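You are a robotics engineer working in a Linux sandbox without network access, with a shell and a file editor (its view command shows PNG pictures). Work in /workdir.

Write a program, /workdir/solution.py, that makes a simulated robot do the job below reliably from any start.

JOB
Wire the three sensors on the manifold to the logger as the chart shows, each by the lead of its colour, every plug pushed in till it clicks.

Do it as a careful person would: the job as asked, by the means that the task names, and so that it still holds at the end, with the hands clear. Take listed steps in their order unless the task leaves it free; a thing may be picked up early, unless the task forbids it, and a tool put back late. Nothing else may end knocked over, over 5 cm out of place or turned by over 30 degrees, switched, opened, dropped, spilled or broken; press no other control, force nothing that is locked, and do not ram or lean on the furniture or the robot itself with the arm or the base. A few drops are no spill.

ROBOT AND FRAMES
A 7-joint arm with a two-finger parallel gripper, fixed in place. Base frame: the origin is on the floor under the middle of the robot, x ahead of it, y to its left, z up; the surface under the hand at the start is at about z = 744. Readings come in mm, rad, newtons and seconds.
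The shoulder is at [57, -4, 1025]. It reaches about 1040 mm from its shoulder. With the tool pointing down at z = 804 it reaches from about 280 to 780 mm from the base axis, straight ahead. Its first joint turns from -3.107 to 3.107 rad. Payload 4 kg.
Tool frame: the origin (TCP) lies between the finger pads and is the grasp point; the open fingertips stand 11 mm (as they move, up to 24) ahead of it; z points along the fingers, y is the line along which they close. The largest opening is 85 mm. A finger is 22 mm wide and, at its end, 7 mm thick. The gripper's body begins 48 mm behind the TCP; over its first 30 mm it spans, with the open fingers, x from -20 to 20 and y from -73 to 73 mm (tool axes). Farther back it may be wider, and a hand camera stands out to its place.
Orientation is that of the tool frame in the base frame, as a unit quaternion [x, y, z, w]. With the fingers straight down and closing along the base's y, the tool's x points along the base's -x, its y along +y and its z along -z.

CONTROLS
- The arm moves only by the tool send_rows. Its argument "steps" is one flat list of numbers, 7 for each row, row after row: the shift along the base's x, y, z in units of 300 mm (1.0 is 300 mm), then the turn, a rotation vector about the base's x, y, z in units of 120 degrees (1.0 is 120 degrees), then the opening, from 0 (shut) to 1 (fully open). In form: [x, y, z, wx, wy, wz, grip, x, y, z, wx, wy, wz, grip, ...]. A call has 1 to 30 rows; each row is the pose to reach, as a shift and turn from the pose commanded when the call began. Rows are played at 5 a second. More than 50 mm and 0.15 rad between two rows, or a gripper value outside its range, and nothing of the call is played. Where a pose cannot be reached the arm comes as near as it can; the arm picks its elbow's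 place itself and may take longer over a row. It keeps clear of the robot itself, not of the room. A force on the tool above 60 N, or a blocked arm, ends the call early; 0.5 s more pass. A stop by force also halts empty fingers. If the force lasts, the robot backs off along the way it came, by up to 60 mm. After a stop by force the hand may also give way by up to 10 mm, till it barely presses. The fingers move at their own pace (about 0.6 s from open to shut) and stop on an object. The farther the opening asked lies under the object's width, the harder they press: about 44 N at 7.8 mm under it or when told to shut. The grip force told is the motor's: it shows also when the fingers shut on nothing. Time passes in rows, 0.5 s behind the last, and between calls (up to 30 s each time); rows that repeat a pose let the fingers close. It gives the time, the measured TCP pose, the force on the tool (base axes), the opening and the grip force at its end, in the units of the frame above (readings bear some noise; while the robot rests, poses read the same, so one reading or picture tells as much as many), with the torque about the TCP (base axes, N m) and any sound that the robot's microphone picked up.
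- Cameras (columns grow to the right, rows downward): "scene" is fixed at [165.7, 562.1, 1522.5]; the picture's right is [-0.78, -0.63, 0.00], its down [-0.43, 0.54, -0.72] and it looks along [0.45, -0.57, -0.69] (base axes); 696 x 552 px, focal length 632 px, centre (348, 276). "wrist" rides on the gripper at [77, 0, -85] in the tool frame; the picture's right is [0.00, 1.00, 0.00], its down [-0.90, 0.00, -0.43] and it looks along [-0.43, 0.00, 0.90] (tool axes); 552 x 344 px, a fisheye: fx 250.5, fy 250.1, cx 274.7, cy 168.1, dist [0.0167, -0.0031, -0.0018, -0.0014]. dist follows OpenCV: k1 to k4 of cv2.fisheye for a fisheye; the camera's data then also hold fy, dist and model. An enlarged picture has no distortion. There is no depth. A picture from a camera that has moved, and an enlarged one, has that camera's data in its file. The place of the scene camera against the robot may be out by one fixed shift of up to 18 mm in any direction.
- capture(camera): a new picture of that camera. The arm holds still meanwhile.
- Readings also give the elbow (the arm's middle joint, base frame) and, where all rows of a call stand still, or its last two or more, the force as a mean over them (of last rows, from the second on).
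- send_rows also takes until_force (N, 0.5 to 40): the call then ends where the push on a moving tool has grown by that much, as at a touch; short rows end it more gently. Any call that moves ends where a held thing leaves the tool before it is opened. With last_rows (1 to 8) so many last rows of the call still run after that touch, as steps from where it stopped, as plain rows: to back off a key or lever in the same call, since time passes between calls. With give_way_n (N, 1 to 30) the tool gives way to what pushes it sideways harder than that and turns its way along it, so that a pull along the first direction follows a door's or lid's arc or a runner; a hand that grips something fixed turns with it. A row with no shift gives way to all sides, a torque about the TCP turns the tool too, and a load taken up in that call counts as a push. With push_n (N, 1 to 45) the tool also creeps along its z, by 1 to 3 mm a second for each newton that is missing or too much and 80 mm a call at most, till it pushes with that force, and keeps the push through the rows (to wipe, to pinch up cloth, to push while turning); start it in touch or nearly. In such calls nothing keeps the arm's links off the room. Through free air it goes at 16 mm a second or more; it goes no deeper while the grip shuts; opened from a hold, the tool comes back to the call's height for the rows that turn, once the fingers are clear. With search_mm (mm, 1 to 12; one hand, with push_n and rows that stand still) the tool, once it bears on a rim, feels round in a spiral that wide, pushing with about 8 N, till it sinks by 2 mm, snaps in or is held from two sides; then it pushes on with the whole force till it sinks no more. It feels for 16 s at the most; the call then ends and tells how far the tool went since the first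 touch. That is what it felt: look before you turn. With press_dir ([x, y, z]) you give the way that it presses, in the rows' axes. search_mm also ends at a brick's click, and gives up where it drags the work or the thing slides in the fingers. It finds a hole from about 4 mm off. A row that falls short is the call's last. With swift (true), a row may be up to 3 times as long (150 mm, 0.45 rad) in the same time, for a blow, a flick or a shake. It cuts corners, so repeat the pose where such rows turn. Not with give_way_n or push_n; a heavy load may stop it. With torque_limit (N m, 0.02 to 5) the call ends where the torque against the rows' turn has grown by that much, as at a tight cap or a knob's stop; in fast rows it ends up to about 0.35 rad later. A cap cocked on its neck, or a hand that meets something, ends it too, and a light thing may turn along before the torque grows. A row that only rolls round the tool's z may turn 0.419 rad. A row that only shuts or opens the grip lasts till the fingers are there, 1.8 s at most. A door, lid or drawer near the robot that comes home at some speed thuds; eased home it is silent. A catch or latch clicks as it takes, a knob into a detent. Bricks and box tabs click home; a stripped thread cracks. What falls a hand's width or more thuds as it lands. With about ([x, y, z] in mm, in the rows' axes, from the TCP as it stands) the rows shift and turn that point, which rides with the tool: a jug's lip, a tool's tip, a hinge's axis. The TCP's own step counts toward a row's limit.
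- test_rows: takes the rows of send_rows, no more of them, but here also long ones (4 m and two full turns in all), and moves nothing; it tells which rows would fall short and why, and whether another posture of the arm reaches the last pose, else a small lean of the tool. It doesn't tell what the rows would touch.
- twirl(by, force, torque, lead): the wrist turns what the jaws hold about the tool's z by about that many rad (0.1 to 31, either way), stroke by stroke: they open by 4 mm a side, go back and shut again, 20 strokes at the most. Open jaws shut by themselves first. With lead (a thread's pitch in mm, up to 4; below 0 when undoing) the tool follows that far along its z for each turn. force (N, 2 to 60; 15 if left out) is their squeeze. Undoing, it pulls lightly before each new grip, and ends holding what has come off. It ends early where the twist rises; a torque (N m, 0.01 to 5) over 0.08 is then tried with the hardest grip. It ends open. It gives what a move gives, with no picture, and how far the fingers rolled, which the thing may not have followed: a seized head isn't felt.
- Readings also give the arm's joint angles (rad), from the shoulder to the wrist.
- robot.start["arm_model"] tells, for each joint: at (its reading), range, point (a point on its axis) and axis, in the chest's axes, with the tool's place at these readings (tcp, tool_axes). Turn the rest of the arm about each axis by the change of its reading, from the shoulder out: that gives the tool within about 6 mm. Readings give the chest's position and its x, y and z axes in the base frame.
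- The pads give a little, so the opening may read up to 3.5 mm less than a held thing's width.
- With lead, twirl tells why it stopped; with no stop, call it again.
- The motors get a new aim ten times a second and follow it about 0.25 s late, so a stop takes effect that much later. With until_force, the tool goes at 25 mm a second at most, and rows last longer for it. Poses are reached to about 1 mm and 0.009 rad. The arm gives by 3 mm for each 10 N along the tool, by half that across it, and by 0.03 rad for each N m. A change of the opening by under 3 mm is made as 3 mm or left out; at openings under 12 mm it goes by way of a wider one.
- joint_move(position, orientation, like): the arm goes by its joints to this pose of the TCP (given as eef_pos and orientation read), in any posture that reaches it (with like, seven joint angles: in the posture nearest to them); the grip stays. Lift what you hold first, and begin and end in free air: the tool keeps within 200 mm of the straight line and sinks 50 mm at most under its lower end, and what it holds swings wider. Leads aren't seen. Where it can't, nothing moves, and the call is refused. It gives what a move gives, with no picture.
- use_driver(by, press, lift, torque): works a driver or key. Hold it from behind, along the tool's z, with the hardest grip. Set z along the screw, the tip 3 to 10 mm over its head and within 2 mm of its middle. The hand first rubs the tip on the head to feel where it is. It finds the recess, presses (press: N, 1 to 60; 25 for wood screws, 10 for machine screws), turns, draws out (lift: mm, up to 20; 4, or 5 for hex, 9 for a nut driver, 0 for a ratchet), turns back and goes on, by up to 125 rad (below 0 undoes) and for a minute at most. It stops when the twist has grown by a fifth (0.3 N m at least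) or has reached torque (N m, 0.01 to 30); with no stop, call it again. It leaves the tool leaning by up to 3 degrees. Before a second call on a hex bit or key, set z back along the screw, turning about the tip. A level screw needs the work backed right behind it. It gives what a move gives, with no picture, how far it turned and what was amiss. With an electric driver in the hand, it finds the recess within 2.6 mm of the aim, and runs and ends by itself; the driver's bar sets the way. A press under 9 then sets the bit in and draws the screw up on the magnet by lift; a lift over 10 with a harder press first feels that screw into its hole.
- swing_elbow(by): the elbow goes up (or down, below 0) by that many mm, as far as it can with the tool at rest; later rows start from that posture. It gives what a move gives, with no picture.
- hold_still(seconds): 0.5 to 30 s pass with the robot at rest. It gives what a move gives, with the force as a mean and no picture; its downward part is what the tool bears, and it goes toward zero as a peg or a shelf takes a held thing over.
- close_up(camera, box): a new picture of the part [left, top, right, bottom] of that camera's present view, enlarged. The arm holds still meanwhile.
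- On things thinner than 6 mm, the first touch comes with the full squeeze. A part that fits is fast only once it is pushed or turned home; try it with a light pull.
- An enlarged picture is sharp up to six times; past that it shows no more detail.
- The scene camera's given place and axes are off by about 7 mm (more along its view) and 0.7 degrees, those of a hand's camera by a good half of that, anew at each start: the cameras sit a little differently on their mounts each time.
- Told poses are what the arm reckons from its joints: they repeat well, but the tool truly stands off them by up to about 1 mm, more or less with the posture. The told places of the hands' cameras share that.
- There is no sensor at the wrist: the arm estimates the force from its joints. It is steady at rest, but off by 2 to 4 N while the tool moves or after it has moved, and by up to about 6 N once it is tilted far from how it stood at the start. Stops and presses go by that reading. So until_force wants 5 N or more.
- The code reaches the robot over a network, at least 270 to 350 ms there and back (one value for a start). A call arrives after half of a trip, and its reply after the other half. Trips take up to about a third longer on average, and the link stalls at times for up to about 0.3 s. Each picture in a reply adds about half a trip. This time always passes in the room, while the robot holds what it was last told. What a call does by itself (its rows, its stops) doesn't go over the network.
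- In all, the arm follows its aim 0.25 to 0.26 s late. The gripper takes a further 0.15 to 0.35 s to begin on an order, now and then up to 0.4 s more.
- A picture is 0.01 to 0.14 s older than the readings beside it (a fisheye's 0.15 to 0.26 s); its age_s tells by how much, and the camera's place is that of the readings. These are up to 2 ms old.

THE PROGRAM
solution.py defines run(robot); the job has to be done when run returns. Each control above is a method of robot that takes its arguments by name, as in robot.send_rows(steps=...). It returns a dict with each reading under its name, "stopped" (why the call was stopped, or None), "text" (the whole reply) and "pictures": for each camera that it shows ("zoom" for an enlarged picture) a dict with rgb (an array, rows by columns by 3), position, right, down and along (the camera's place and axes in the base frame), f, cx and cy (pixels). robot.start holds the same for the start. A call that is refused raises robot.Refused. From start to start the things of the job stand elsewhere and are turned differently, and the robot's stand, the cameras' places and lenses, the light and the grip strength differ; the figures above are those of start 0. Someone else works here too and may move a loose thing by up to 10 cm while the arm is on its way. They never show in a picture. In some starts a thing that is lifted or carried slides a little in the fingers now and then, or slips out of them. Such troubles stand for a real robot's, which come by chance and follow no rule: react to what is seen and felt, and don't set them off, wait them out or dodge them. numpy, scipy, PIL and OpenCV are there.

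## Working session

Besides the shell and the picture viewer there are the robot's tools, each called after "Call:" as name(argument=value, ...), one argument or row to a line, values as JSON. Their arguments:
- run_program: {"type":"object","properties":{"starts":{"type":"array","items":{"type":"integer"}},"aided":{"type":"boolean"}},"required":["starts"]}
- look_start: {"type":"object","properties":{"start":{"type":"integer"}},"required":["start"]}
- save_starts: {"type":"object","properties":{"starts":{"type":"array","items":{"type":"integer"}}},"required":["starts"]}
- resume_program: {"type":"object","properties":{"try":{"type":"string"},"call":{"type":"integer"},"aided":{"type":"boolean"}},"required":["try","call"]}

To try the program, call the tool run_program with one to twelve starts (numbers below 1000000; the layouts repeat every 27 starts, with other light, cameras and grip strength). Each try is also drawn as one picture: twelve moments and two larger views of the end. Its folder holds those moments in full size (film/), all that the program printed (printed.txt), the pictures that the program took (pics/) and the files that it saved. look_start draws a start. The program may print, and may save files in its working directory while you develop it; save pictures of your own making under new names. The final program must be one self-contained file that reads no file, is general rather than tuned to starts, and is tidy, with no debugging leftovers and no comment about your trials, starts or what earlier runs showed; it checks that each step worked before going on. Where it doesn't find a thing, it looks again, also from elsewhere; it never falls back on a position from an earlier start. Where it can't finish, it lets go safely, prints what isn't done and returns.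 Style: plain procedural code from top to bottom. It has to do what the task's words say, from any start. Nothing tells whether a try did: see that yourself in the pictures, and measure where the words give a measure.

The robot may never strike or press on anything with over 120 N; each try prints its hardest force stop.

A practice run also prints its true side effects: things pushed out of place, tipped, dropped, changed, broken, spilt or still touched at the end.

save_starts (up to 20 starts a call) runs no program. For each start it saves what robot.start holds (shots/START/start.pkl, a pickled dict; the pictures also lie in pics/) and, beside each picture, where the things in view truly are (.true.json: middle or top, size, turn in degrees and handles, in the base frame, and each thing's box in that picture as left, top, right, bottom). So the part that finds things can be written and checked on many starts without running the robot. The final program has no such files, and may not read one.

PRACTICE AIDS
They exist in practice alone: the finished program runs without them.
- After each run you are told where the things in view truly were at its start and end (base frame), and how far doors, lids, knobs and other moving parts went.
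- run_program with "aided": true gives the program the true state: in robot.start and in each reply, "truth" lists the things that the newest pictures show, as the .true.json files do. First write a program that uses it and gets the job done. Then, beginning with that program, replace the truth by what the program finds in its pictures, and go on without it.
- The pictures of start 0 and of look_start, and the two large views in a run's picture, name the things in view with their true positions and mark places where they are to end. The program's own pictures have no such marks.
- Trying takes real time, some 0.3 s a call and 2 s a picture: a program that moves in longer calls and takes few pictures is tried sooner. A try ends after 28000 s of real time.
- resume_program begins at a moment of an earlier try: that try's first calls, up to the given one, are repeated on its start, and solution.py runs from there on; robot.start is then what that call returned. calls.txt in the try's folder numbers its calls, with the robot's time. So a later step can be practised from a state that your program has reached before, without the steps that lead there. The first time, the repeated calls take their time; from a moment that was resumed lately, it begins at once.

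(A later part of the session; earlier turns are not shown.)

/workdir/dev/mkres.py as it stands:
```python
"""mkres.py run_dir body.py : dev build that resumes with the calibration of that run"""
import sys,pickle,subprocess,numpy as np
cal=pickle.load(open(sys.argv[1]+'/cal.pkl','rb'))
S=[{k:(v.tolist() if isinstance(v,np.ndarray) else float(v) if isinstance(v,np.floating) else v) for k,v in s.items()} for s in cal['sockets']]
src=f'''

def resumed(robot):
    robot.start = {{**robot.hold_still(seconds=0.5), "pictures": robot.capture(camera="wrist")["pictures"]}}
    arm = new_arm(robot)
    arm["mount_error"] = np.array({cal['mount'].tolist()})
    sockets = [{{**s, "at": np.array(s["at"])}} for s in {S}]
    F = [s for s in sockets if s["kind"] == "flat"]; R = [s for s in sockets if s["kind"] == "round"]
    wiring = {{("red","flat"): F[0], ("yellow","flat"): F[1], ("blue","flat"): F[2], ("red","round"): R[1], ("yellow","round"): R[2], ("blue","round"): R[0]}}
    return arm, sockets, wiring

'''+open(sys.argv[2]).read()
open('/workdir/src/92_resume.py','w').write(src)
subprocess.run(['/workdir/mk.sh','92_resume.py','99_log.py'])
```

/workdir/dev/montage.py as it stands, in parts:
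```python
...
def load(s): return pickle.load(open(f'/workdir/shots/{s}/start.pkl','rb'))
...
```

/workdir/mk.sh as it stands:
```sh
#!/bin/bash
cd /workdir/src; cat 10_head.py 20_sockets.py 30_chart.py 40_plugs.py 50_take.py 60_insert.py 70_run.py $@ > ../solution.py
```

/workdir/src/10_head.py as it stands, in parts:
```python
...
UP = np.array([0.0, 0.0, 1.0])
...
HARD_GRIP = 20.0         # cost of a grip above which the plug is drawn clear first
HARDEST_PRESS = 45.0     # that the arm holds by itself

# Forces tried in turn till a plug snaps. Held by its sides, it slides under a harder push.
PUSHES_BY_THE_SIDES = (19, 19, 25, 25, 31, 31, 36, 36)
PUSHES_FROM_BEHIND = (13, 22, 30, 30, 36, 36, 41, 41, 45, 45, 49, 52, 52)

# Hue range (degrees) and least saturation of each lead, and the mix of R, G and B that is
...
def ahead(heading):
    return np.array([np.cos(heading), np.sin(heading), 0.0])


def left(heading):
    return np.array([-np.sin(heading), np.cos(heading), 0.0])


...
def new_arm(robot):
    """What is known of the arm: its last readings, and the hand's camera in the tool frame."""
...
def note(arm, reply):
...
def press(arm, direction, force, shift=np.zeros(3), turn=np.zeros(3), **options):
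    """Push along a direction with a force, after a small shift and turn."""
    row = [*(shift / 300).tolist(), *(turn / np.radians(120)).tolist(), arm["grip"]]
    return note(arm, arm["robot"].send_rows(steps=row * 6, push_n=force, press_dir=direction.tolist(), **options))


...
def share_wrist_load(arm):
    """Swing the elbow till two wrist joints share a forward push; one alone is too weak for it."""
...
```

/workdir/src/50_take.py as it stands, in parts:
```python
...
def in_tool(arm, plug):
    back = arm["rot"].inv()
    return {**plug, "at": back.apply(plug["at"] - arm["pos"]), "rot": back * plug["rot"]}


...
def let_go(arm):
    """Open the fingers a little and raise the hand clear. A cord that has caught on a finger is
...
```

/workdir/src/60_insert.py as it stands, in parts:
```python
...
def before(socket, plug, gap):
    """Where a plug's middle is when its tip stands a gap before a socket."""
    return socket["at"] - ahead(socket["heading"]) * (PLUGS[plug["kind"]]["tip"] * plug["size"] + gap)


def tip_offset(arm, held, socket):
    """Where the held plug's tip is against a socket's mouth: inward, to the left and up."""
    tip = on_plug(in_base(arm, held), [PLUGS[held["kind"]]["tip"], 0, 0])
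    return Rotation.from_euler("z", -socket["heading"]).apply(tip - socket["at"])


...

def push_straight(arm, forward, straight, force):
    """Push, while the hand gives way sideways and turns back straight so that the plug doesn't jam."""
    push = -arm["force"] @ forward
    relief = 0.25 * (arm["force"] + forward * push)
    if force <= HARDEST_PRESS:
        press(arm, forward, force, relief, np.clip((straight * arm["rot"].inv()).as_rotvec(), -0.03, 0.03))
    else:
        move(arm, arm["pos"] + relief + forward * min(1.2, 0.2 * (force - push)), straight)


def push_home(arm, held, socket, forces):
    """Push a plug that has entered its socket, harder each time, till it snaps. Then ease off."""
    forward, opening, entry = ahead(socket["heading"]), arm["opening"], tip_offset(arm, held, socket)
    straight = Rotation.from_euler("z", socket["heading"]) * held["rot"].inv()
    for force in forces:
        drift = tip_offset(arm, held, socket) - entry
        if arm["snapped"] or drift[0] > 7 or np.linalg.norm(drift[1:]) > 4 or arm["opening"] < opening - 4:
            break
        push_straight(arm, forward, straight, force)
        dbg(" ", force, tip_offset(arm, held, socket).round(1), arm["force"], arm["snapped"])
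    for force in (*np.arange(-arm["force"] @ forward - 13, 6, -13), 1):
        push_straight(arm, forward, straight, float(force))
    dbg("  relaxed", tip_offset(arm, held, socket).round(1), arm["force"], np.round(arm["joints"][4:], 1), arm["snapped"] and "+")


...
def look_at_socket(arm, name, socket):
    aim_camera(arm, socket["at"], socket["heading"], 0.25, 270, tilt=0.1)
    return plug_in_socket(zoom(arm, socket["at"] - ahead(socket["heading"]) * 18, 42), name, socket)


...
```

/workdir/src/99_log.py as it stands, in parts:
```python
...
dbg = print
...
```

View /workdir/dev/m0.png

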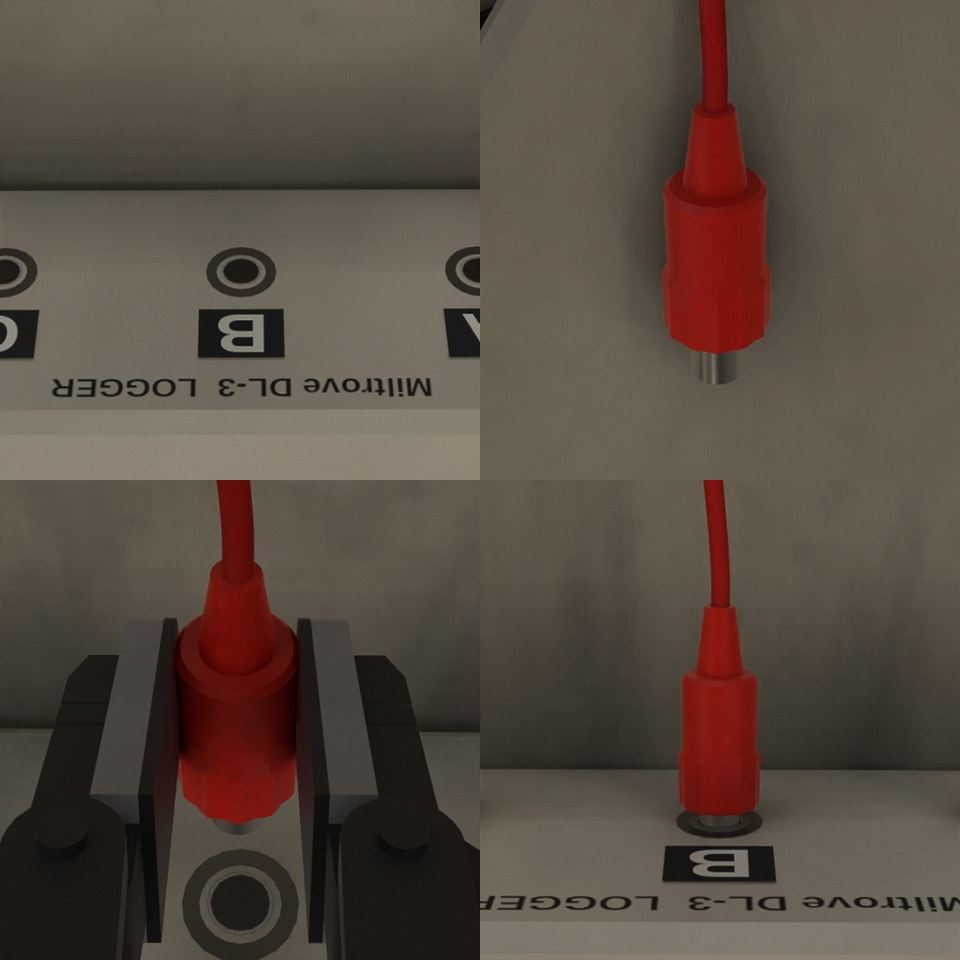

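```bash
cd /workdir && cat > dev/b1.py <<'EOF'
def run(robot):
    arm, sockets, wiring = resumed(robot)
    arm["grip"] = 0.0
    socket = wiring["red", "round"]; h = socket["heading"]; f = ahead(h); p0 = arm["pos"].copy(); r0 = arm["rot"]
    def rep(tag, r):
        print(tag, (arm["pos"] - p0).round(1), np.degrees((arm["rot"] * r0.inv()).as_rotvec()).round(1), arm["force"], np.round(r["moment"], 2), arm["snapped"])
    rep("20", press(arm, f, 20))
    rep("29", press(arm, f, 29))
    for tag, sh, tu in (("z", UP * 1.0, np.zeros(3)), ("y", left(h) * 1.0, np.zeros(3)), ("pitch", np.zeros(3), left(h) * 0.03), ("yaw", np.zeros(3), UP * 0.03), ("roll", np.zeros(3), f * 0.06)):
        for s in (1, 1, -1, -1, -1, -1, 1, 1):
            if not arm["snapped"]:
                rep(f"{tag}{s:+d}", press(arm, f, 29, sh * s, tu * s))
EOF
python dev/mkres.py runs/028_start304 dev/b1.py
```

```text
(no output)
```

Call:
resume_program(
  try="028_start304",
  call=228,
)

```text
start 304: the program ran to its end; ended at 502 s after 22 calls; force stops 0; side effects: rig red logger is still touched; picture: runs/029_start304/film.png
truly, at the start (base frame, mm): red calibration lead middle [377.0, 87.0, 654.0]; red sensor plug middle [418.0, 371.0, 755.0], turned -54.0 degrees; red logger plug middle [476.0, -199.0, 752.0], turned -139.0 degrees; yellow calibration lead middle [499.0, 184.0, 748.0]; yellow sensor plug middle [641.0, 355.0, 754.0], turned -98.0 degrees; yellow logger plug middle [547.0, -16.0, 752.0], turned -111.0 degrees; blue calibration lead middle [543.0, 184.0, 746.0]; blue sensor plug middle [619.0, 219.0, 754.0], turned -143.0 degrees; blue logger plug middle [609.0, 68.0, 752.0], turned -115.0 degrees
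truly, at the end (base frame, mm): red calibration lead middle [513.0, 183.0, 752.0]; red sensor plug middle [648.0, 447.0, 783.0], turned -86.0 degrees; red logger plug middle [680.0, -20.0, 783.0], turned -85.0 degrees; yellow calibration lead middle [589.0, 113.0, 755.0]; yellow sensor plug middle [656.0, 339.0, 783.0], turned -86.0 degrees; yellow logger plug middle [685.0, -91.0, 783.0], turned -85.0 degrees; blue calibration lead middle [587.0, 133.0, 768.0]; blue sensor plug middle [663.0, 232.0, 783.0], turned -86.0 degrees; blue logger plug middle [674.0, 51.0, 784.0], turned -86.0 degrees
pitch+1 [7.  0.8 1.1] [-0.2  4.6  0.2] [-29.2   1.1  11.4] [-0.46  0.41 -0.04] True
```

```bash
cd /workdir && cat runs/029_start304/out.txt | tr -s ' ' | cut -c1-110
```

```text
20 [0.5 0.1 0.1] [-0.2 0.6 0.1] [-21.6 -0.1 8.4] [-0.29 0.16 -0.06] False
29 [ 1.6 0.5 -0.2] [-0.2 1.3 0.1] [-28.8 0.3 10.2] [-0.39 0.51 -0.02] False
z+1 [ 1.6 0.5 -0.2] [-0.2 1.4 0.1] [-28.7 0.4 8.8] [-0.4 0.52 -0.01] False
z+1 [ 1.7 0.5 -0.1] [-0.2 1.4 0.1] [-28.1 0.6 7.3] [-0.4 0.53 -0.02] False
z-1 [ 1.8 0.5 -0.1] [-0.2 1.5 0.1] [-30.3 -0.1 9.4] [-0.4 0.55 -0.01] False
z-1 [ 1.8 0.5 -0.1] [-0.2 1.5 0.1] [-28.7 0.6 10.3] [-0.42 0.63 -0.01] False
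z-1 [ 1.9 0.5 -0.1] [-0.2 1.5 0.1] [-29.2 0.5 12. ] [-0.42 0.65 -0.01] False
z-1 [ 1.9 0.5 -0.1] [-0.2 1.5 0.1] [-29.7 0.4 13.4] [-0.43 0.66 0. ] False
z+1 [ 2. 0.5 -0.1] [-0.2 1.5 0.1] [-29.4 0.5 11.9] [-0.41 0.64 -0.01] False
z+1 [ 2. 0.5 -0.1] [-0.2 1.5 0.1] [-28.8 0.5 10.4] [-0.41 0.62 0.01] False
y+1 [ 2.1 0.6 -0.1] [-0.3 1.5 -0. ] [-29.4 -0.7 10.7] [-0.43 0.62 -0.03] False
y+1 [ 2.1 0.7 -0.1] [-0.4 1.5 -0. ] [-27.9 -1.5 10.5] [-0.46 0.64 -0.05] False
y-1 [ 2.2 0.7 -0.2] [-0.3 1.6 -0. ] [-29.2 -0.7 10.7] [-0.46 0.64 -0.05] False
y-1 [ 2.2 0.6 -0.2] [-0.2 1.6 0.1] [-28.7 0.8 10.5] [-0.44 0.66 -0.01] False
y-1 [ 2.3 0.5 -0.2] [-0.1 1.6 0.2] [-29.9 1.5 10.8] [-0.42 0.66 0.03] False
y-1 [ 2.4 0.4 -0.2] [-0.1 1.6 0.4] [-29.3 2.8 10.6] [-0.4 0.67 0.02] False
y+1 [ 2.4 0.5 -0.2] [-0.1 1.6 0.2] [-29.9 1.4 10.8] [-0.39 0.67 0.03] False
y+1 [ 2.4 0.5 -0.2] [-0.2 1.6 0.1] [-28.6 0.7 10.6] [-0.43 0.69 0. ] False
pitch+1 [3.7 0.5 0.3] [ 0. 2.7 -0.1] [-29.4 0.8 10.1] [-0.61 0.46 -0.02] False
pitch+1 [7. 0.8 1.1] [-0.2 4.6 0.2] [-29.2 1.1 11.4] [-0.46 0.41 -0.04] True
```

```bash
cd /workdir && cat > dev/b1.py <<'EOF'
def run(robot):
    arm, sockets, wiring = resumed(robot)
    arm["grip"] = 0.0
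    socket = wiring["red", "round"]; h = socket["heading"]; f = ahead(h); p0 = arm["pos"].copy(); r0 = arm["rot"]
    def rep(tag, r):
        print(tag, (arm["pos"] - p0).round(1), np.degrees((arm["rot"] * r0.inv()).as_rotvec()).round(1), arm["force"], np.round(r["moment"], 2), arm["snapped"])
    rep("20", press(arm, f, 20))
    for force, steps in ((22, [2] * 7), (26, [-2] * 7), (30, [2] * 9)):
        for s in steps:
            if not arm["snapped"]:
                rep(f"{force}{s:+d}", press(arm, f, force, UP * s))
EOF
python dev/mkres.py runs/028_start304 dev/b1.py
```

```text
(no output)
```

Call:
resume_program(
  try="028_start304",
  call=228,
)

```text
start 304: the program ran to its end; ended at 473 s after 8 calls; force stops 0; side effects: rig red logger is still touched; picture: runs/030_start304/film.png
truly, at the start (base frame, mm): red calibration lead middle [377.0, 87.0, 654.0]; red sensor plug middle [418.0, 371.0, 755.0], turned -54.0 degrees; red logger plug middle [476.0, -199.0, 752.0], turned -139.0 degrees; yellow calibration lead middle [499.0, 184.0, 748.0]; yellow sensor plug middle [641.0, 355.0, 754.0], turned -98.0 degrees; yellow logger plug middle [547.0, -16.0, 752.0], turned -111.0 degrees; blue calibration lead middle [543.0, 184.0, 746.0]; blue sensor plug middle [619.0, 219.0, 754.0], turned -143.0 degrees; blue logger plug middle [609.0, 68.0, 752.0], turned -115.0 degrees
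truly, at the end (base frame, mm): red calibration lead middle [513.0, 183.0, 752.0]; red sensor plug middle [648.0, 447.0, 783.0], turned -86.0 degrees; red logger plug middle [680.0, -20.0, 783.0], turned -85.0 degrees; yellow calibration lead middle [589.0, 113.0, 755.0]; yellow sensor plug middle [656.0, 339.0, 783.0], turned -86.0 degrees; yellow logger plug middle [685.0, -91.0, 783.0], turned -85.0 degrees; blue calibration lead middle [587.0, 133.0, 768.0]; blue sensor plug middle [663.0, 232.0, 783.0], turned -86.0 degrees; blue logger plug middle [674.0, 51.0, 784.0], turned -86.0 degrees
22+2 [5.4 0.7 0.9] [-0.2  2.   0. ] [-20.8   0.8  -4.2] [-0.48  0.55 -0.23] True
```

```bash
cd /workdir && cat runs/030_start304/out.txt | tr -s ' ' | cut -c1-110
```

```text
20 [0.5 0.1 0.1] [-0.2 0.6 0.1] [-21.6 -0.1 8.4] [-0.28 0.17 -0.06] False
22+2 [1.2 0.5 0.2] [-0.2 0.9 -0. ] [-21.7 -0.7 5.8] [-0.31 0.3 -0.06] False
22+2 [1.6 0.4 0.4] [-0.1 1.1 0.1] [-21.8 0.2 2.5] [-0.31 0.38 -0.06] False
22+2 [1.5 0.3 0.6] [-0.1 1.4 0.1] [-21.2 0.6 1.1] [-0.34 0.48 -0.06] False
22+2 [1.6 0.3 0.7] [-0.1 1.6 0.1] [-21.4 0.3 -1.3] [-0.34 0.53 -0.05] False
22+2 [5.4 0.7 0.9] [-0.2 2. 0. ] [-20.8 0.8 -4.2] [-0.48 0.55 -0.23] True
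```

```bash
cd /workdir && cp -r src dev/src_028 && cat > dev/ed.py <<'EOF'
def sub(path, old, new):
    path = '/workdir/src/' + path
    s = open(path).read()
    assert s.count(old) == 1, (path, old, s.count(old))
    open(path, 'w').write(s.replace(old, new))
def func(path, name, new):
    import re
    path = '/workdir/src/' + path
    s = open(path).read()
    i = s.index(f'def {name}(')
    m = re.search(r'\n\n\n|\n*\Z', s[i:])
    open(path, 'w').write(s[:i] + new.strip('\n') + s[i + m.start():])
EOF
python - <<'EOF'
import sys; sys.path.insert(0,'dev')
from ed import *
func('10_head.py', 'press', '''
def press(arm, direction, force, shifts=np.zeros((6, 3)), turn=np.zeros(3), **options):
    """Push along a direction with a force, while the hand makes small shifts and a small turn."""
    rows = [[*(shift / 300), *(turn / np.radians(120)), arm["grip"]] for shift in shifts]
    return note(arm, arm["robot"].send_rows(steps=np.ravel(rows).tolist(), push_n=float(force),
                                            press_dir=direction.tolist(), **options))
''')
sub('10_head.py', '''HARDEST_PRESS = 45.0     # that the arm holds by itself
''', '')
sub('10_head.py', '''# Forces tried in turn till a plug snaps. Held by its sides, it slides under a harder push.
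PUSHES_BY_THE_SIDES = (19, 19, 25, 25, 31, 31, 36, 36)
PUSHES_FROM_BEHIND = (13, 22, 30, 30, 36, 36, 41, 41, 45, 45, 49, 52, 52)
''', '''# Pushes tried in turn till a plug snaps, as (force, wiggle). A plug that is held by its sides
# slides in the fingers under a harder push.
PUSHES_BY_THE_SIDES = ((17, 0), (21, 0), (24, 5), (27, 7), (31, 7), (35, 6))
PUSHES_FROM_BEHIND = ((13, 0), (22, 0), (28, 5), (33, 7), (38, 7), (42, 6), (45, 6))
''')
func('60_insert.py', 'push_straight', '''
def push_straight(arm, heading, straight, force, wiggle=0):
    """Push, while the hand gives way sideways and turns back straight. A plug binds under a side
    load that is too small to read, so a wiggle leads the hand round a spiral and back."""
    forward, sways = ahead(heading), np.zeros((6, 3))
    if wiggle:
        radii = np.interp(np.arange(29), (0, 21, 26), (0, wiggle, 0))
        angles = np.interp(np.arange(29), (0, 21), (0, 4.5 * np.pi))
        sways = np.outer(0.7 * radii * np.cos(angles), left(heading)) + np.outer(radii * np.sin(angles), UP)
    relief = 0.35 * (arm["force"] - forward * (arm["force"] @ forward))
    press(arm, forward, force, relief + sways, np.clip((straight * arm["rot"].inv()).as_rotvec(), -0.03, 0.03))
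''')
func('60_insert.py', 'push_home', '''
def push_home(arm, held, socket, pushes):
    """Push a plug that has entered its socket, harder each time, till it snaps. Then ease off."""
    heading, opening, entry = socket["heading"], arm["opening"], tip_offset(arm, held, socket)
    straight = Rotation.from_euler("z", heading) * held["rot"].inv()
    for force, wiggle in pushes:
        drift = tip_offset(arm, held, socket) - entry
        if arm["snapped"] or drift[0] > 7 or np.linalg.norm(drift[1:]) > 4 or arm["opening"] < max(2, opening - 4):
            break
        push_straight(arm, heading, straight, force, wiggle)
        dbg(" ", force, tip_offset(arm, held, socket).round(1), arm["force"], arm["snapped"])
    for force in (*np.arange(-arm["force"] @ ahead(heading) - 13, 6, -13).clip(max=40), 1):
        push_straight(arm, heading, straight, force)
    dbg("  relaxed", tip_offset(arm, held, socket).round(1), arm["force"], np.round(arm["joints"][4:], 1), arm["snapped"] and "+")
''')
EOF
cat > dev/b1.py <<'EOF'
def run(robot):
    arm, sockets, wiring = resumed(robot)
    arm["grip"] = 0.0
    tip = arm["pos"]
    name, socket = min(wiring.items(), key=lambda kv: np.linalg.norm(kv[1]["at"] - tip))
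    plug = {"colour": name[0], "kind": name[1], "size": 1.04, "rot": Rotation.from_euler("z", socket["heading"])}
    plug["at"] = before(socket, plug, -5)
    held = in_tool(arm, plug)
    behind = arm["opening"] < 12
    if behind: share_wrist_load(arm)
    push_home(arm, held, socket, PUSHES_FROM_BEHIND if behind else PUSHES_BY_THE_SIDES)
    let_go(arm)
    look_at_socket(arm, name, socket)
EOF
python dev/mkres.py runs/028_start304 dev/b1.py
```

```text
(no output)
```

Call:
resume_program(
  try="028_start304",
  call=228,
)

```text
start 304: the program ran to its end; ended at 485 s after 11 calls; force stops 0; side effects: none; picture: runs/031_start304/film.png
truly, at the start (base frame, mm): red calibration lead middle [377.0, 87.0, 654.0]; red sensor plug middle [418.0, 371.0, 755.0], turned -54.0 degrees; red logger plug middle [476.0, -199.0, 752.0], turned -139.0 degrees; yellow calibration lead middle [499.0, 184.0, 748.0]; yellow sensor plug middle [641.0, 355.0, 754.0], turned -98.0 degrees; yellow logger plug middle [547.0, -16.0, 752.0], turned -111.0 degrees; blue calibration lead middle [543.0, 184.0, 746.0]; blue sensor plug middle [619.0, 219.0, 754.0], turned -143.0 degrees; blue logger plug middle [609.0, 68.0, 752.0], turned -115.0 degrees
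truly, at the end (base frame, mm): red calibration lead middle [513.0, 183.0, 752.0]; red sensor plug middle [648.0, 447.0, 783.0], turned -86.0 degrees; red logger plug middle [680.0, -20.0, 783.0], turned -86.0 degrees; yellow calibration lead middle [589.0, 113.0, 755.0]; yellow sensor plug middle [656.0, 339.0, 783.0], turned -86.0 degrees; yellow logger plug middle [685.0, -91.0, 783.0], turned -85.0 degrees; blue calibration lead middle [587.0, 133.0, 768.0]; blue sensor plug middle [663.0, 232.0, 783.0], turned -86.0 degrees; blue logger plug middle [674.0, 51.0, 784.0], turned -86.0 degrees
  check ('red', 'round') [ 0.2 -0.   0. ] 0.91
```

Call:
resume_program(
  try="028_start304",
  call=247,
)

```text
start 304: the program ran to its end; ended at 544 s after 17 calls; force stops 0; side effects: none; picture: runs/032_start304/film.png
truly, at the start (base frame, mm): red calibration lead middle [377.0, 87.0, 654.0]; red sensor plug middle [418.0, 371.0, 755.0], turned -54.0 degrees; red logger plug middle [476.0, -199.0, 752.0], turned -139.0 degrees; yellow calibration lead middle [499.0, 184.0, 748.0]; yellow sensor plug middle [641.0, 355.0, 754.0], turned -98.0 degrees; yellow logger plug middle [547.0, -16.0, 752.0], turned -111.0 degrees; blue calibration lead middle [543.0, 184.0, 746.0]; blue sensor plug middle [619.0, 219.0, 754.0], turned -143.0 degrees; blue logger plug middle [609.0, 68.0, 752.0], turned -115.0 degrees
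truly, at the end (base frame, mm): red calibration lead middle [513.0, 183.0, 753.0]; red sensor plug middle [648.0, 447.0, 783.0], turned -86.0 degrees; red logger plug middle [680.0, -20.0, 784.0], turned -86.0 degrees; yellow calibration lead middle [589.0, 113.0, 755.0]; yellow sensor plug middle [656.0, 339.0, 783.0], turned -86.0 degrees; yellow logger plug middle [685.0, -91.0, 783.0], turned -85.0 degrees; blue calibration lead middle [587.0, 133.0, 768.0]; blue sensor plug middle [663.0, 232.0, 783.0], turned -86.0 degrees; blue logger plug middle [674.0, 51.0, 784.0], turned -86.0 degrees
  check ('red', 'round') [0.8 0.1 0. ] 0.92
```

```bash
cd /workdir && cat runs/03[12]_start304/out.txt | tr -s ' ' | cut -c1-130; grep -l "^  4[15] \[" runs/0[12]*/out.txt
```

```text
 17 [ 5.1 0. -0.1] [-16.3 0.1 6.3] False
 21 [ 5.8 0.1 -0.1] [-20.5 -1. 2.7] False
 24 [9.8 0.2 0.2] [-23.6 -0.5 2.9] True
 relaxed [9.6 0.2 0.6] [-1.2 -0.4 -3.9] [-1.8 -1.1 -0.7] +
 check ('red', 'round') [ 0.2 -0. 0. ] 0.91
 13 [ 5. -0. -1.2] [-11.4 -0.9 2.6] False
 22 [ 5. -0. -1.3] [-22.3 -2.6 4.4] False
 28 [ 5.6 0.1 -0.8] [-27.1 -2.8 3.7] False
 33 [10.3 -0.5 2.8] [-32.5 -3.8 4.4] True
 relaxed [10.3 -0.8 4. ] [-3. 1. -3.8] [-0.5 -0.8 -2.1] +
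 check ('red', 'round') [0.8 0.1 0. ] 0.92
runs/014_start12/out.txt
runs/014_start18/out.txt
runs/018_start11/out.txt
runs/018_start13/out.txt
runs/018_start23/out.txt
runs/018_start4/out.txt
runs/020_start13/out.txt
runs/023_start108/out.txt
runs/023_start111/out.txt
runs/023_start122/out.txt
runs/023_start133/out.txt
runs/028_start301/out.txt
runs/028_start304/out.txt
```

```bash
cd /workdir && python - <<'EOF'
import re,os
for d in "018_start11 018_start13 018_start23 018_start4 023_start108 023_start111 023_start122 023_start133 028_start301".split():
    L=open(f'runs/{d}/log.txt').read().split('\n')
    i=next(k for k,l in enumerate(L) if re.search(r"'push_n': 4[15]",l))
    j=max(k for k in range(i) if re.search(r"'push_n': 1[24][,}]",L[k]))
    e=next(k for k in range(i,len(L)) if 'snap' in L[k] or k==len(L)-1)
    t=L[j].split()[1]
    c=[l.split()[0] for l in open(f'runs/{d}/calls.txt') if l.split()[1]==t]
    print(d,c,re.search(r'op \S+',L[j])[0],[int(float(m[1])) for l in L[j:e+1] if (m:=re.search(r"'push_n': ([\d.]+)",l))], os.path.exists(f'runs/{d}/cal.pkl'))
EOF
```

```text
018_start11 ['139'] op 30.0 [14, 20, 27, 33, 39, 45] True
018_start13 ['77'] op 18.1 [14, 20, 27, 33, 39, 45, 45, 1, 12, 14, 20, 27, 33, 39, 45, 45, 1, 12, 14, 20, 27, 33] True
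018_start23 ['219'] op 17.5 [14, 20, 27, 33, 39, 45, 45] True
018_start4 ['226'] op 17.3 [12, 20, 27, 33, 39, 45, 45] True
023_start108 ['177'] op 30.0 [14, 19, 19, 25, 25, 31, 31, 37, 37, 45, 45] True
023_start111 ['169'] op 30.4 [14, 19, 19, 25, 25, 31, 31, 37, 37, 45, 45] True
023_start122 ['195'] op 8.4 [12, 19, 19, 25, 25, 31, 31, 37, 37, 45, 45, 45, 1] True
023_start133 ['184'] op 29.6 [14, 19, 19, 25, 25, 31, 31, 37, 37, 45] True
028_start301 ['191'] op 0.0 [14, 19, 19, 25, 25, 31, 31, 36, 36, 22, 9, 1, 13, 22, 30, 30, 36, 36, 41, 41, 45, 45, 33] True
```

Call:
resume_program(
  try="018_start13",
  call=77,
)

```text
start 13: the program ran to its end; ended at 151 s after 12 calls; force stops 0; side effects: none; picture: runs/033_start13/film.png
truly, at the start (base frame, mm): red calibration lead middle [364.0, 160.0, 703.0]; red sensor plug middle [370.0, 459.0, 752.0], turned -64.0 degrees; red logger plug middle [590.0, -43.0, 749.0], turned -81.0 degrees; yellow calibration lead middle [447.0, 196.0, 743.0]; yellow sensor plug middle [467.0, 417.0, 752.0], turned -67.0 degrees; yellow logger plug middle [619.0, 58.0, 749.0], turned -67.0 degrees; blue calibration lead middle [464.0, 163.0, 743.0]; blue sensor plug middle [452.0, 315.0, 752.0], turned -33.0 degrees; blue logger plug middle [577.0, 105.0, 749.0], turned -58.0 degrees
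truly, at the end (base frame, mm): red calibration lead middle [364.0, 160.0, 703.0]; red sensor plug middle [370.0, 459.0, 752.0], turned -64.0 degrees; red logger plug middle [590.0, -43.0, 749.0], turned -81.0 degrees; yellow calibration lead middle [480.0, 177.0, 751.0]; yellow sensor plug middle [467.0, 413.0, 752.0], turned -51.0 degrees; yellow logger plug middle [680.0, 20.0, 781.0], turned -79.0 degrees; blue calibration lead middle [469.0, 161.0, 743.0]; blue sensor plug middle [453.0, 315.0, 752.0], turned -32.0 degrees; blue logger plug middle [579.0, 104.0, 749.0], turned -55.0 degrees
  check ('blue', 'round') [0. 0. 0.] 0.0
```

Call:
resume_program(
  try="018_start23",
  call=219,
)

```text
start 23: the program ran to its end; ended at 425 s after 14 calls; force stops 0; side effects: none; picture: runs/034_start23/film.png
truly, at the start (base frame, mm): red calibration lead middle [451.0, 60.0, 744.0]; red sensor plug middle [583.0, 303.0, 753.0], turned -126.0 degrees; red logger plug middle [571.0, -202.0, 751.0], turned -88.0 degrees; yellow calibration lead middle [422.0, 63.0, 741.0]; yellow sensor plug middle [497.0, 228.0, 753.0], turned -119.0 degrees; yellow logger plug middle [523.0, -166.0, 751.0], turned -95.0 degrees; blue calibration lead middle [539.0, 105.0, 745.0]; blue sensor plug middle [638.0, 154.0, 753.0], turned -141.0 degrees; blue logger plug middle [567.0, -22.0, 751.0], turned -108.0 degrees
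truly, at the end (base frame, mm): red calibration lead middle [577.0, 101.0, 752.0]; red sensor plug middle [704.0, 376.0, 784.0], turned -91.0 degrees; red logger plug middle [699.0, -97.0, 783.0], turned -91.0 degrees; yellow calibration lead middle [602.0, 55.0, 757.0]; yellow sensor plug middle [702.0, 263.0, 784.0], turned -91.0 degrees; yellow logger plug middle [698.0, -169.0, 783.0], turned -91.0 degrees; blue calibration lead middle [617.0, 64.0, 762.0]; blue sensor plug middle [701.0, 150.0, 784.0], turned -91.0 degrees; blue logger plug middle [700.0, -25.0, 783.0], turned -91.0 degrees
  check ('yellow', 'round') [-3.9 -0.  -0. ] 0.02
```

Call:
resume_program(
  try="018_start4",
  call=226,
)

```text
start 4: the program ran to its end; ended at 408 s after 13 calls; force stops 0; side effects: none; picture: runs/035_start4/film.png
truly, at the start (base frame, mm): red calibration lead middle [302.0, 320.0, 732.0]; red sensor plug middle [436.0, 565.0, 745.0], turned -107.0 degrees; red logger plug middle [396.0, 7.0, 742.0], turned -113.0 degrees; yellow calibration lead middle [365.0, 273.0, 736.0]; yellow sensor plug middle [383.0, 472.0, 745.0], turned -109.0 degrees; yellow logger plug middle [534.0, 108.0, 742.0], turned -79.0 degrees; blue calibration lead middle [411.0, 257.0, 737.0]; blue sensor plug middle [459.0, 353.0, 745.0], turned -95.0 degrees; blue logger plug middle [512.0, 200.0, 742.0], turned -55.0 degrees
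truly, at the end (base frame, mm): red calibration lead middle [392.0, 326.0, 744.0]; red sensor plug middle [492.0, 603.0, 776.0], turned -77.0 degrees; red logger plug middle [603.0, 144.0, 774.0], turned -77.0 degrees; yellow calibration lead middle [482.0, 253.0, 746.0]; yellow sensor plug middle [518.0, 493.0, 776.0], turned -76.0 degrees; yellow logger plug middle [618.0, 75.0, 774.0], turned -77.0 degrees; blue calibration lead middle [484.0, 280.0, 755.0]; blue sensor plug middle [543.0, 384.0, 776.0], turned -76.0 degrees; blue logger plug middle [587.0, 212.0, 774.0], turned -77.0 degrees
  check ('blue', 'flat') [0. 0. 0.] 0.0
```

Call:
resume_program(
  try="023_start111",
  call=169,
)

```text
start 111: the program ran to its end; ended at 275 s after 8 calls; force stops 0; side effects: none; picture: runs/036_start111/film.png
truly, at the start (base frame, mm): red calibration lead middle [180.0, 413.0, 742.0]; red sensor plug middle [-26.0, 666.0, 750.0], turned -3.0 degrees; red logger plug middle [486.0, 363.0, 747.0], turned -35.0 degrees; yellow calibration lead middle [208.0, 372.0, 743.0]; yellow sensor plug middle [171.0, 561.0, 750.0], turned -67.0 degrees; yellow logger plug middle [401.0, 313.0, 748.0], turned -20.0 degrees; blue calibration lead middle [315.0, 397.0, 742.0]; blue sensor plug middle [272.0, 529.0, 750.0], turned -16.0 degrees; blue logger plug middle [412.0, 420.0, 747.0], turned -6.0 degrees
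truly, at the end (base frame, mm): red calibration lead middle [173.0, 413.0, 745.0]; red sensor plug middle [-26.0, 666.0, 750.0], turned -3.0 degrees; red logger plug middle [465.0, 395.0, 779.0], turned -38.0 degrees; yellow calibration lead middle [208.0, 374.0, 750.0]; yellow logger plug middle [387.0, 298.0, 747.0], turned -27.0 degrees; blue calibration lead middle [285.0, 432.0, 763.0]; blue sensor plug middle [268.0, 551.0, 780.0], turned -38.0 degrees; blue logger plug middle [410.0, 439.0, 780.0], turned -38.0 degrees; connector shell middle [956.0, 463.0, 752.0], turned -39.0 degrees; connector shell middle [989.0, 438.0, 752.0], turned -38.0 degrees; parts bin middle [997.0, 513.0, 798.0], turned -39.0 degrees
  check ('red', 'flat') [0. 0. 0.] 0.0
```

```bash
cd /workdir && for d in runs/03[3-6]_*; do echo $d; cat $d/out.txt | tr -s ' ' | cut -c1-130; done
```

```text
runs/033_start13
 17 [ 5. 0.1 -0.3] [-17.2 -1.5 7.8] False
 21 [ 5.7 0.2 -0.2] [-20.3 -1.7 4.1] False
 24 [ 6.5 0.1 -0.3] [-24.5 -0.3 4.9] False
 27 [12.5 0.6 2.9] [-26.6 -1.1 5.9] True
 relaxed [12.3 0.6 3.8] [-2.6 2.1 -4.5] [-1.8 -1.2 -0.6] +
 check ('blue', 'round') [0. 0. 0.] 0.0
runs/034_start23
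 17 [4.8 0. 0.1] [-16.5 -0.7 0.6] False
 21 [ 5.2 -0.1 -0.2] [-21. -0.8 1.6] False
 24 [ 5.4 -0.1 -0. ] [-24.6 -0.4 0.8] False
 27 [ 6. -0.2 -0.8] [-27.2 -1.4 -0.2] False
 31 [ 6.8 -0.5 -1.8] [-30.5 0. 0.5] False
 35 [ 8.1 -0.7 -3.2] [-32.4 4.3 0.9] False
 relaxed [15.2 -1.2 -2. ] [-0.7 -6.2 -6.9] [-1.5 -1.7 -0.4] +
 check ('yellow', 'round') [-3.9 -0. -0. ] 0.02
runs/035_start4
 17 [ 5.9 0.2 -0.7] [-16.5 -2.4 3.1] False
 21 [ 5.8 0.4 -0.9] [-20.2 -2.7 2.4] False
 24 [ 6.7 0.5 -0.1] [-22.7 -2.8 0.3] False
 27 [ 7.2 0.5 -0.8] [-26. -3.3 1.8] False
 31 [11.1 1.1 -2.9] [-30.6 -2.8 -0.2] True
 relaxed [12. 0.4 -1.2] [-2.4 3.1 -8.3] [-1.9 -1.1 -0.9] +
 check ('blue', 'flat') [0. 0. 0.] 0.0
runs/036_start111
 17 [10.2 10.9 -1.6] [-15.3 -6.2 2.5] False
 relaxed [ 1.8 -7. 2.3] [-2.4 4.8 -2.8] [-1.9 -0.8 -1.5] False
 check ('red', 'flat') [0. 0. 0.] 0.0
```

```bash
cd /workdir && cat > dev/mkres.py <<'EOF'
"""mkres.py run_dir... body.py : dev build that resumes with the calibration of that run (the one that fits the hand's place)"""
import sys,pickle,subprocess,numpy as np
C=[]
for d in sys.argv[1:-1]:
    cal=pickle.load(open(d+'/cal.pkl','rb'))
    S=[{k:(v.tolist() if isinstance(v,np.ndarray) else float(v) if isinstance(v,np.floating) else v) for k,v in s.items()} for s in cal['sockets']]
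    C.append((S,cal['mount'].tolist(),d))
src=f'''

def resumed(robot):
    robot.start = {{**robot.hold_still(seconds=0.5), "pictures": robot.capture(camera="wrist")["pictures"]}}
    arm = new_arm(robot)
    S, mount, d = min({C}, key=lambda c: min(np.linalg.norm((np.array(s["at"]) - ahead(s["heading"]) * 30 - arm["pos"])[:2]) for s in c[0]))
    print(d)
    arm["mount_error"] = np.array(mount)
    sockets = [{{**s, "at": np.array(s["at"])}} for s in S]
    F = [s for s in sockets if s["kind"] == "flat"]; R = [s for s in sockets if s["kind"] == "round"]
    wiring = {{("red","flat"): F[0], ("yellow","flat"): F[1], ("blue","flat"): F[2], ("red","round"): R[1], ("yellow","round"): R[2], ("blue","round"): R[0]}}
    return arm, sockets, wiring

'''+open(sys.argv[-1]).read()
open('/workdir/src/92_resume.py','w').write(src)
subprocess.run(['/workdir/mk.sh','92_resume.py','99_log.py'])
EOF
python dev/mkres.py runs/018_start13 runs/018_start23 runs/018_start4 runs/023_start111 runs/028_start304 dev/b1.py
```

```text
(no output)
```

Call:
resume_program(
  try="018_start23",
  call=219,
)

```text
start 23: the program ran to its end; ended at 419 s after 13 calls; force stops 0; side effects: none; picture: runs/037_start23/film.png
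truly, at the start (base frame, mm): red calibration lead middle [451.0, 60.0, 744.0]; red sensor plug middle [583.0, 303.0, 753.0], turned -126.0 degrees; red logger plug middle [571.0, -202.0, 751.0], turned -88.0 degrees; yellow calibration lead middle [422.0, 63.0, 741.0]; yellow sensor plug middle [497.0, 228.0, 753.0], turned -119.0 degrees; yellow logger plug middle [523.0, -166.0, 751.0], turned -95.0 degrees; blue calibration lead middle [539.0, 105.0, 745.0]; blue sensor plug middle [638.0, 154.0, 753.0], turned -141.0 degrees; blue logger plug middle [567.0, -22.0, 751.0], turned -108.0 degrees
truly, at the end (base frame, mm): red calibration lead middle [577.0, 101.0, 752.0]; red sensor plug middle [704.0, 376.0, 784.0], turned -91.0 degrees; red logger plug middle [699.0, -97.0, 783.0], turned -91.0 degrees; yellow calibration lead middle [602.0, 55.0, 758.0]; yellow sensor plug middle [702.0, 263.0, 784.0], turned -91.0 degrees; yellow logger plug middle [698.0, -169.0, 784.0], turned -91.0 degrees; blue calibration lead middle [617.0, 64.0, 762.0]; blue sensor plug middle [701.0, 150.0, 784.0], turned -91.0 degrees; blue logger plug middle [700.0, -25.0, 783.0], turned -91.0 degrees
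  check ('yellow', 'round') [0.2 0.3 0. ] 0.96
```

Call:
resume_program(
  try="023_start111",
  call=169,
)

```text
start 111: the program ran to its end; ended at 297 s after 13 calls; force stops 0; side effects: none; picture: runs/038_start111/film.png
truly, at the start (base frame, mm): red calibration lead middle [180.0, 413.0, 742.0]; red sensor plug middle [-26.0, 666.0, 750.0], turned -3.0 degrees; red logger plug middle [486.0, 363.0, 747.0], turned -35.0 degrees; yellow calibration lead middle [208.0, 372.0, 743.0]; yellow sensor plug middle [171.0, 561.0, 750.0], turned -67.0 degrees; yellow logger plug middle [401.0, 313.0, 748.0], turned -20.0 degrees; blue calibration lead middle [315.0, 397.0, 742.0]; blue sensor plug middle [272.0, 529.0, 750.0], turned -16.0 degrees; blue logger plug middle [412.0, 420.0, 747.0], turned -6.0 degrees
truly, at the end (base frame, mm): red calibration lead middle [173.0, 414.0, 745.0]; red sensor plug middle [-26.0, 666.0, 750.0], turned -3.0 degrees; red logger plug middle [465.0, 395.0, 779.0], turned -38.0 degrees; yellow calibration lead middle [209.0, 377.0, 749.0]; yellow sensor plug middle [182.0, 618.0, 780.0], turned -38.0 degrees; yellow logger plug middle [387.0, 298.0, 747.0], turned -28.0 degrees; blue calibration lead middle [285.0, 432.0, 763.0]; blue sensor plug middle [268.0, 551.0, 780.0], turned -38.0 degrees; blue logger plug middle [410.0, 439.0, 780.0], turned -38.0 degrees
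  check ('yellow', 'flat') [-0.1 -0.2  0.1] 0.94
```

```bash
cd /workdir && for d in runs/03[78]_*; do cat $d/out.txt | tr -s ' ' | cut -c1-130; done
```

```text
runs/018_start23
 17 [ 5. 0.1 -0.2] [-16.5 -0.7 0.6] False
 21 [ 5.1 -0. -0.2] [-21.7 0.8 0.3] False
 24 [ 5.4 -0.1 -0.3] [-24.4 1.5 0.5] False
 27 [ 6.1 -0.3 -0.9] [-27.8 0.4 -0.1] False
 31 [12.1 -0.1 -2.6] [-31.8 1.2 -0.4] True
 relaxed [12.2 -0.2 -2.5] [-4.5 -3.1 -6.8] [-1.5 -1.7 -0.4] +
 check ('yellow', 'round') [0.2 0.3 0. ] 0.96
runs/023_start111
 17 [ 5.1 -0.1 -0.1] [ -6.3 -16.2 5.7] False
 21 [ 5.2 -0. -0. ] [-10.1 -18.5 4. ] False
 24 [ 5.5 -0.2 -0.1] [-12.9 -19.9 2.5] False
 27 [ 9. -0.1 -0.7] [-13.9 -24.4 1.4] False
 31 [10.7 -0.2 -1.6] [-17.1 -26.6 1.1] True
 relaxed [11. -0.2 -1.3] [-4.8 2.4 -8.4] [-1.9 -0.8 -1.5] +
 check ('yellow', 'flat') [-0.1 -0.2 0.1] 0.94
```

```bash
cd /workdir && cat > dev/b2.py <<'EOF'
def run(robot):
    arm, sockets, wiring = resumed(robot)
    arm["grip"] = 0.0
    name, socket = min(wiring.items(), key=lambda kv: np.linalg.norm(kv[1]["at"] - arm["pos"]))
    h = socket["heading"]; f = ahead(h); p0 = arm["pos"].copy(); r0 = arm["rot"]; B = Rotation.from_euler("z", -h)
    def rep(tag, r):
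        print(tag, B.apply(arm["pos"] - p0).round(1), np.degrees(B.apply((arm["rot"] * r0.inv()).as_rotvec())).round(1), B.apply(arm["force"]).round(1), B.apply(r["moment"]).round(2), arm["snapped"])
    rep("20", press(arm, f, 20))
    for force, steps in ((25, [0] + [2] * 7 + [-2] * 12), ):
        for s in steps:
            if not arm["snapped"]:
                rep(f"{force}{s:+d}", press(arm, f, force, np.zeros((6, 3)) + UP * s, np.clip((r0 * arm["rot"].inv()).as_rotvec(), -0.03, 0.03)))
EOF
python dev/mkres.py runs/018_start13 runs/018_start23 runs/018_start4 runs/023_start111 runs/028_start304 dev/b2.py
```

```text
(no output)
```

Call:
resume_program(
  try="018_start23",
  call=219,
)

```text
start 23: the program ran to its end; ended at 424 s after 23 calls; force stops 0; side effects: rig yellow logger is still touched; picture: runs/039_start23/film.png
truly, at the start (base frame, mm): red calibration lead middle [451.0, 60.0, 744.0]; red sensor plug middle [583.0, 303.0, 753.0], turned -126.0 degrees; red logger plug middle [571.0, -202.0, 751.0], turned -88.0 degrees; yellow calibration lead middle [422.0, 63.0, 741.0]; yellow sensor plug middle [497.0, 228.0, 753.0], turned -119.0 degrees; yellow logger plug middle [523.0, -166.0, 751.0], turned -95.0 degrees; blue calibration lead middle [539.0, 105.0, 745.0]; blue sensor plug middle [638.0, 154.0, 753.0], turned -141.0 degrees; blue logger plug middle [567.0, -22.0, 751.0], turned -108.0 degrees
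truly, at the end (base frame, mm): red calibration lead middle [577.0, 101.0, 752.0]; red sensor plug middle [704.0, 376.0, 784.0], turned -91.0 degrees; red logger plug middle [699.0, -97.0, 783.0], turned -91.0 degrees; yellow calibration lead middle [602.0, 55.0, 758.0]; yellow sensor plug middle [702.0, 263.0, 784.0], turned -91.0 degrees; yellow logger plug middle [698.0, -169.0, 784.0], turned -90.0 degrees; blue calibration lead middle [617.0, 64.0, 762.0]; blue sensor plug middle [701.0, 150.0, 784.0], turned -91.0 degrees; blue logger plug middle [700.0, -25.0, 783.0], turned -91.0 degrees
25-2 [ 7.1 -0.5 -3.7] [ 0.3  0.2 -0.1] [-23.4  -0.6   8. ] [0.1  0.06 0.1 ] True
```

Call:
resume_program(
  try="023_start111",
  call=169,
)

```text
start 111: the program ran to its end; ended at 301 s after 23 calls; force stops 0; side effects: rig yellow sensor is still touched; picture: runs/040_start111/film.png
truly, at the start (base frame, mm): red calibration lead middle [180.0, 413.0, 742.0]; red sensor plug middle [-26.0, 666.0, 750.0], turned -3.0 degrees; red logger plug middle [486.0, 363.0, 747.0], turned -35.0 degrees; yellow calibration lead middle [208.0, 372.0, 743.0]; yellow sensor plug middle [171.0, 561.0, 750.0], turned -67.0 degrees; yellow logger plug middle [401.0, 313.0, 748.0], turned -20.0 degrees; blue calibration lead middle [315.0, 397.0, 742.0]; blue sensor plug middle [272.0, 529.0, 750.0], turned -16.0 degrees; blue logger plug middle [412.0, 420.0, 747.0], turned -6.0 degrees
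truly, at the end (base frame, mm): red calibration lead middle [173.0, 413.0, 745.0]; red sensor plug middle [-26.0, 666.0, 750.0], turned -3.0 degrees; red logger plug middle [465.0, 395.0, 779.0], turned -38.0 degrees; yellow calibration lead middle [209.0, 376.0, 749.0]; yellow sensor plug middle [182.0, 618.0, 779.0], turned -38.0 degrees; yellow logger plug middle [387.0, 298.0, 747.0], turned -27.0 degrees; blue calibration lead middle [285.0, 432.0, 763.0]; blue sensor plug middle [268.0, 551.0, 780.0], turned -38.0 degrees; blue logger plug middle [410.0, 439.0, 780.0], turned -38.0 degrees
25-2 [ 6.4 -0.3 -3.2] [-0.  -0.   0.2] [-23.6  -8.4  16.5] [ 0.02 -0.23 -0.26] True
```

```bash
cd /workdir && for d in runs/039_* runs/040_*; do cat $d/out.txt | tr -s ' ' | cut -c1-130; done
```

```text
runs/018_start23
20 [ 0.3 -0.1 0.1] [0.1 0.7 0.1] [-21.6 -1.4 -0.7] [ 0.33 0.17 -0.02] False
25+0 [ 0.4 -0.1 0.1] [ 0.1 0.7 -0. ] [-25. -0.9 -0.4] [0.37 0.3 0.05] False
25+2 [ 0.4 -0.1 -0.2] [ 0.1 0.2 -0.2] [-24.5 -1.3 -2.8] [0.27 0.39 0.1 ] False
25+2 [ 0.4 -0.3 -0.3] [0.1 0.1 0.1] [-25.1 -0.4 -5.1] [0.26 0.44 0.08] False
25+2 [ 0.4 -0.3 -0.3] [0.1 0.1 0.1] [-26.5 -1. -7.5] [0.31 0.38 0.1 ] False
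25+2 [ 0.5 0. -0.3] [-0.2 0.1 -0.1] [-25.6 -1.3 -10. ] [0.32 0.37 0.13] False
25+2 [ 0.5 -0.2 -0.3] [-0. 0.1 -0. ] [-24. -2. -10.8] [0.31 0.37 0.09] False
25+2 [ 0.5 -0.2 -0.3] [-0. 0.1 0.1] [-26.1 -2.1 -10.3] [0.3 0.39 0.08] False
25+2 [ 0.7 -0.1 -0.5] [-0. 0.2 0.1] [-24.6 -2.8 -10.9] [0.3 0.34 0.07] False
25-2 [ 0.7 -0.1 -0.5] [ 0.2 0.1 -0.2] [-25.3 -2.1 -10.4] [0.29 0.57 0.1 ] False
25-2 [ 0.7 0. -0.5] [-0.1 -0.1 -0. ] [-24.9 -1.4 -10.2] [0.35 0.66 0.02] False
25-2 [ 0.7 0. -0.6] [-0.2 -0.2 -0. ] [-24.6 -1.6 -10.2] [0.34 0.69 0.02] False
25-2 [ 0.7 -0.1 -0.6] [-0.1 -0.3 0.2] [-24.3 -0.9 -7.8] [0.33 0.56 0.01] False
25-2 [ 0.7 -0.1 -0.7] [ 0. -0.5 0. ] [-25.1 -0.8 -5. ] [0.34 0.59 0.06] False
25-2 [ 0.9 -0.1 -0.6] [ 0.1 -0.1 -0.1] [-26.5 -0.9 -2.5] [ 0.35 0.39 -0.02] False
25-2 [ 0.9 -0.1 -0.7] [ 0.1 -0.2 -0.1] [-25.4 -1.7 -0.2] [ 0.33 0.42 -0.02] False
25-2 [ 1.1 -0.1 -0.8] [-0.2 -0. 0.1] [-24.8 -1.1 2.5] [ 0.31 0.31 -0.04] False
25-2 [ 1.1 0. -0.8] [-0.3 -0.1 0.1] [-23.9 -1.7 5. ] [ 0.27 0.31 -0.03] False
25-2 [ 1.2 -0.1 -0.8] [-0.1 -0.1 -0.1] [-24.8 -1.6 7.6] [ 0.26 0.29 -0.04] False
25-2 [ 4.5 -0.5 -2.5] [ 0.1 -0.8 0.1] [-16. -2. 6.2] [0.22 0.07 0.05] False
25-2 [ 7.1 -0.5 -3.7] [ 0.3 0.2 -0.1] [-23.4 -0.6 8. ] [0.1 0.06 0.1 ] True
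runs/023_start111
20 [0.3 0.1 0.3] [-0.1 0.7 -0.2] [-18.6 -5.4 5.8] [ 0.04 -0.03 -0.25] False
25+0 [0.4 0. 0.2] [-0. 0.5 0.1] [-24.4 -6.8 7.5] [ 0.16 0.05 -0.28] False
25+2 [0.4 0.1 0. ] [-0.2 0.1 -0. ] [-25.1 -7. 6. ] [-0.09 0.22 -0.32] False
25+2 [0.6 0.1 0. ] [-0.2 0.2 -0. ] [-25. -6.1 2.8] [ 0.09 0.2 -0.25] False
25+2 [ 0.6 -0. 0. ] [-0.1 0.3 0.1] [-25.9 -5.7 1. ] [ 0.03 0.33 -0.14] False
25+2 [ 0.8 -0.2 0.1] [-0.2 0.5 0.1] [-25.2 -6.2 -1.5] [-0.11 0.48 0.04] False
25+2 [ 0.8 -0.2 0.1] [-0.1 0.3 0.1] [-24. -5.7 -4.3] [-0.02 0.59 0.08] False
25+2 [ 0.8 -0.2 -0.2] [-0.1 -0.1 0.1] [-25.2 -4.1 -6.7] [-0.25 0.52 -0.18] False
25+2 [ 1. -0.3 -0.1] [-0.1 0.2 -0. ] [-25. -4. -9.6] [-0.12 0.49 -0.11] False
25-2 [ 1. -0.1 -0.1] [-0.1 0. -0.1] [-24.2 -5.2 -6.6] [0.13 0.65 0.07] False
25-2 [ 1. -0.3 -0.1] [ 0. -0.2 0.1] [-24.6 -4.8 -3.9] [-0.32 0.6 -0.13] False
25-2 [ 1. -0.3 -0.3] [ 0.1 -0.3 0.1] [-24.3 -5.7 -1.5] [-0.3 0.51 -0.12] False
25-2 [ 1. -0.1 -0.3] [-0. -0.4 -0.2] [-26.5 -7.6 2.2] [-0.18 0.43 -0.03] False
25-2 [ 1.2 -0.2 -0.2] [ 0. -0.3 -0.1] [-24.9 -6.4 3.2] [-0.08 0.32 -0.08] False
25-2 [ 1.3 -0.1 -0.2] [ 0. -0.3 -0.1] [-24.8 -7.1 5.6] [ 0. 0.21 -0.07] False
25-2 [ 1.3 -0.2 -0.2] [ 0.1 -0.1 0.1] [-24.3 -7.5 8. ] [-0.08 0.05 -0.15] False
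25-2 [ 1.4 -0.2 -0.3] [ 0.2 -0.2 -0. ] [-25.3 -8.1 11.1] [-0.25 0.09 -0.05] False
25-2 [ 1.4 -0.2 -0.3] [ 0.1 -0.3 -0. ] [-23.9 -7.4 12.7] [-0.05 -0.12 -0.31] False
25-2 [ 1.5 0. -0.5] [ 0.1 -0.1 -0.1] [-25.1 -8.5 15.6] [ 0.2 -0.01 -0.13] False
25-2 [ 1.6 0. -0.8] [ 0.1 -0.2 -0.2] [-25.9 -8.6 17.4] [-0.02 -0.01 -0.21] False
25-2 [ 6.4 -0.3 -3.2] [-0. -0. 0.2] [-23.6 -8.4 16.5] [ 0.02 -0.23 -0.26] True
```

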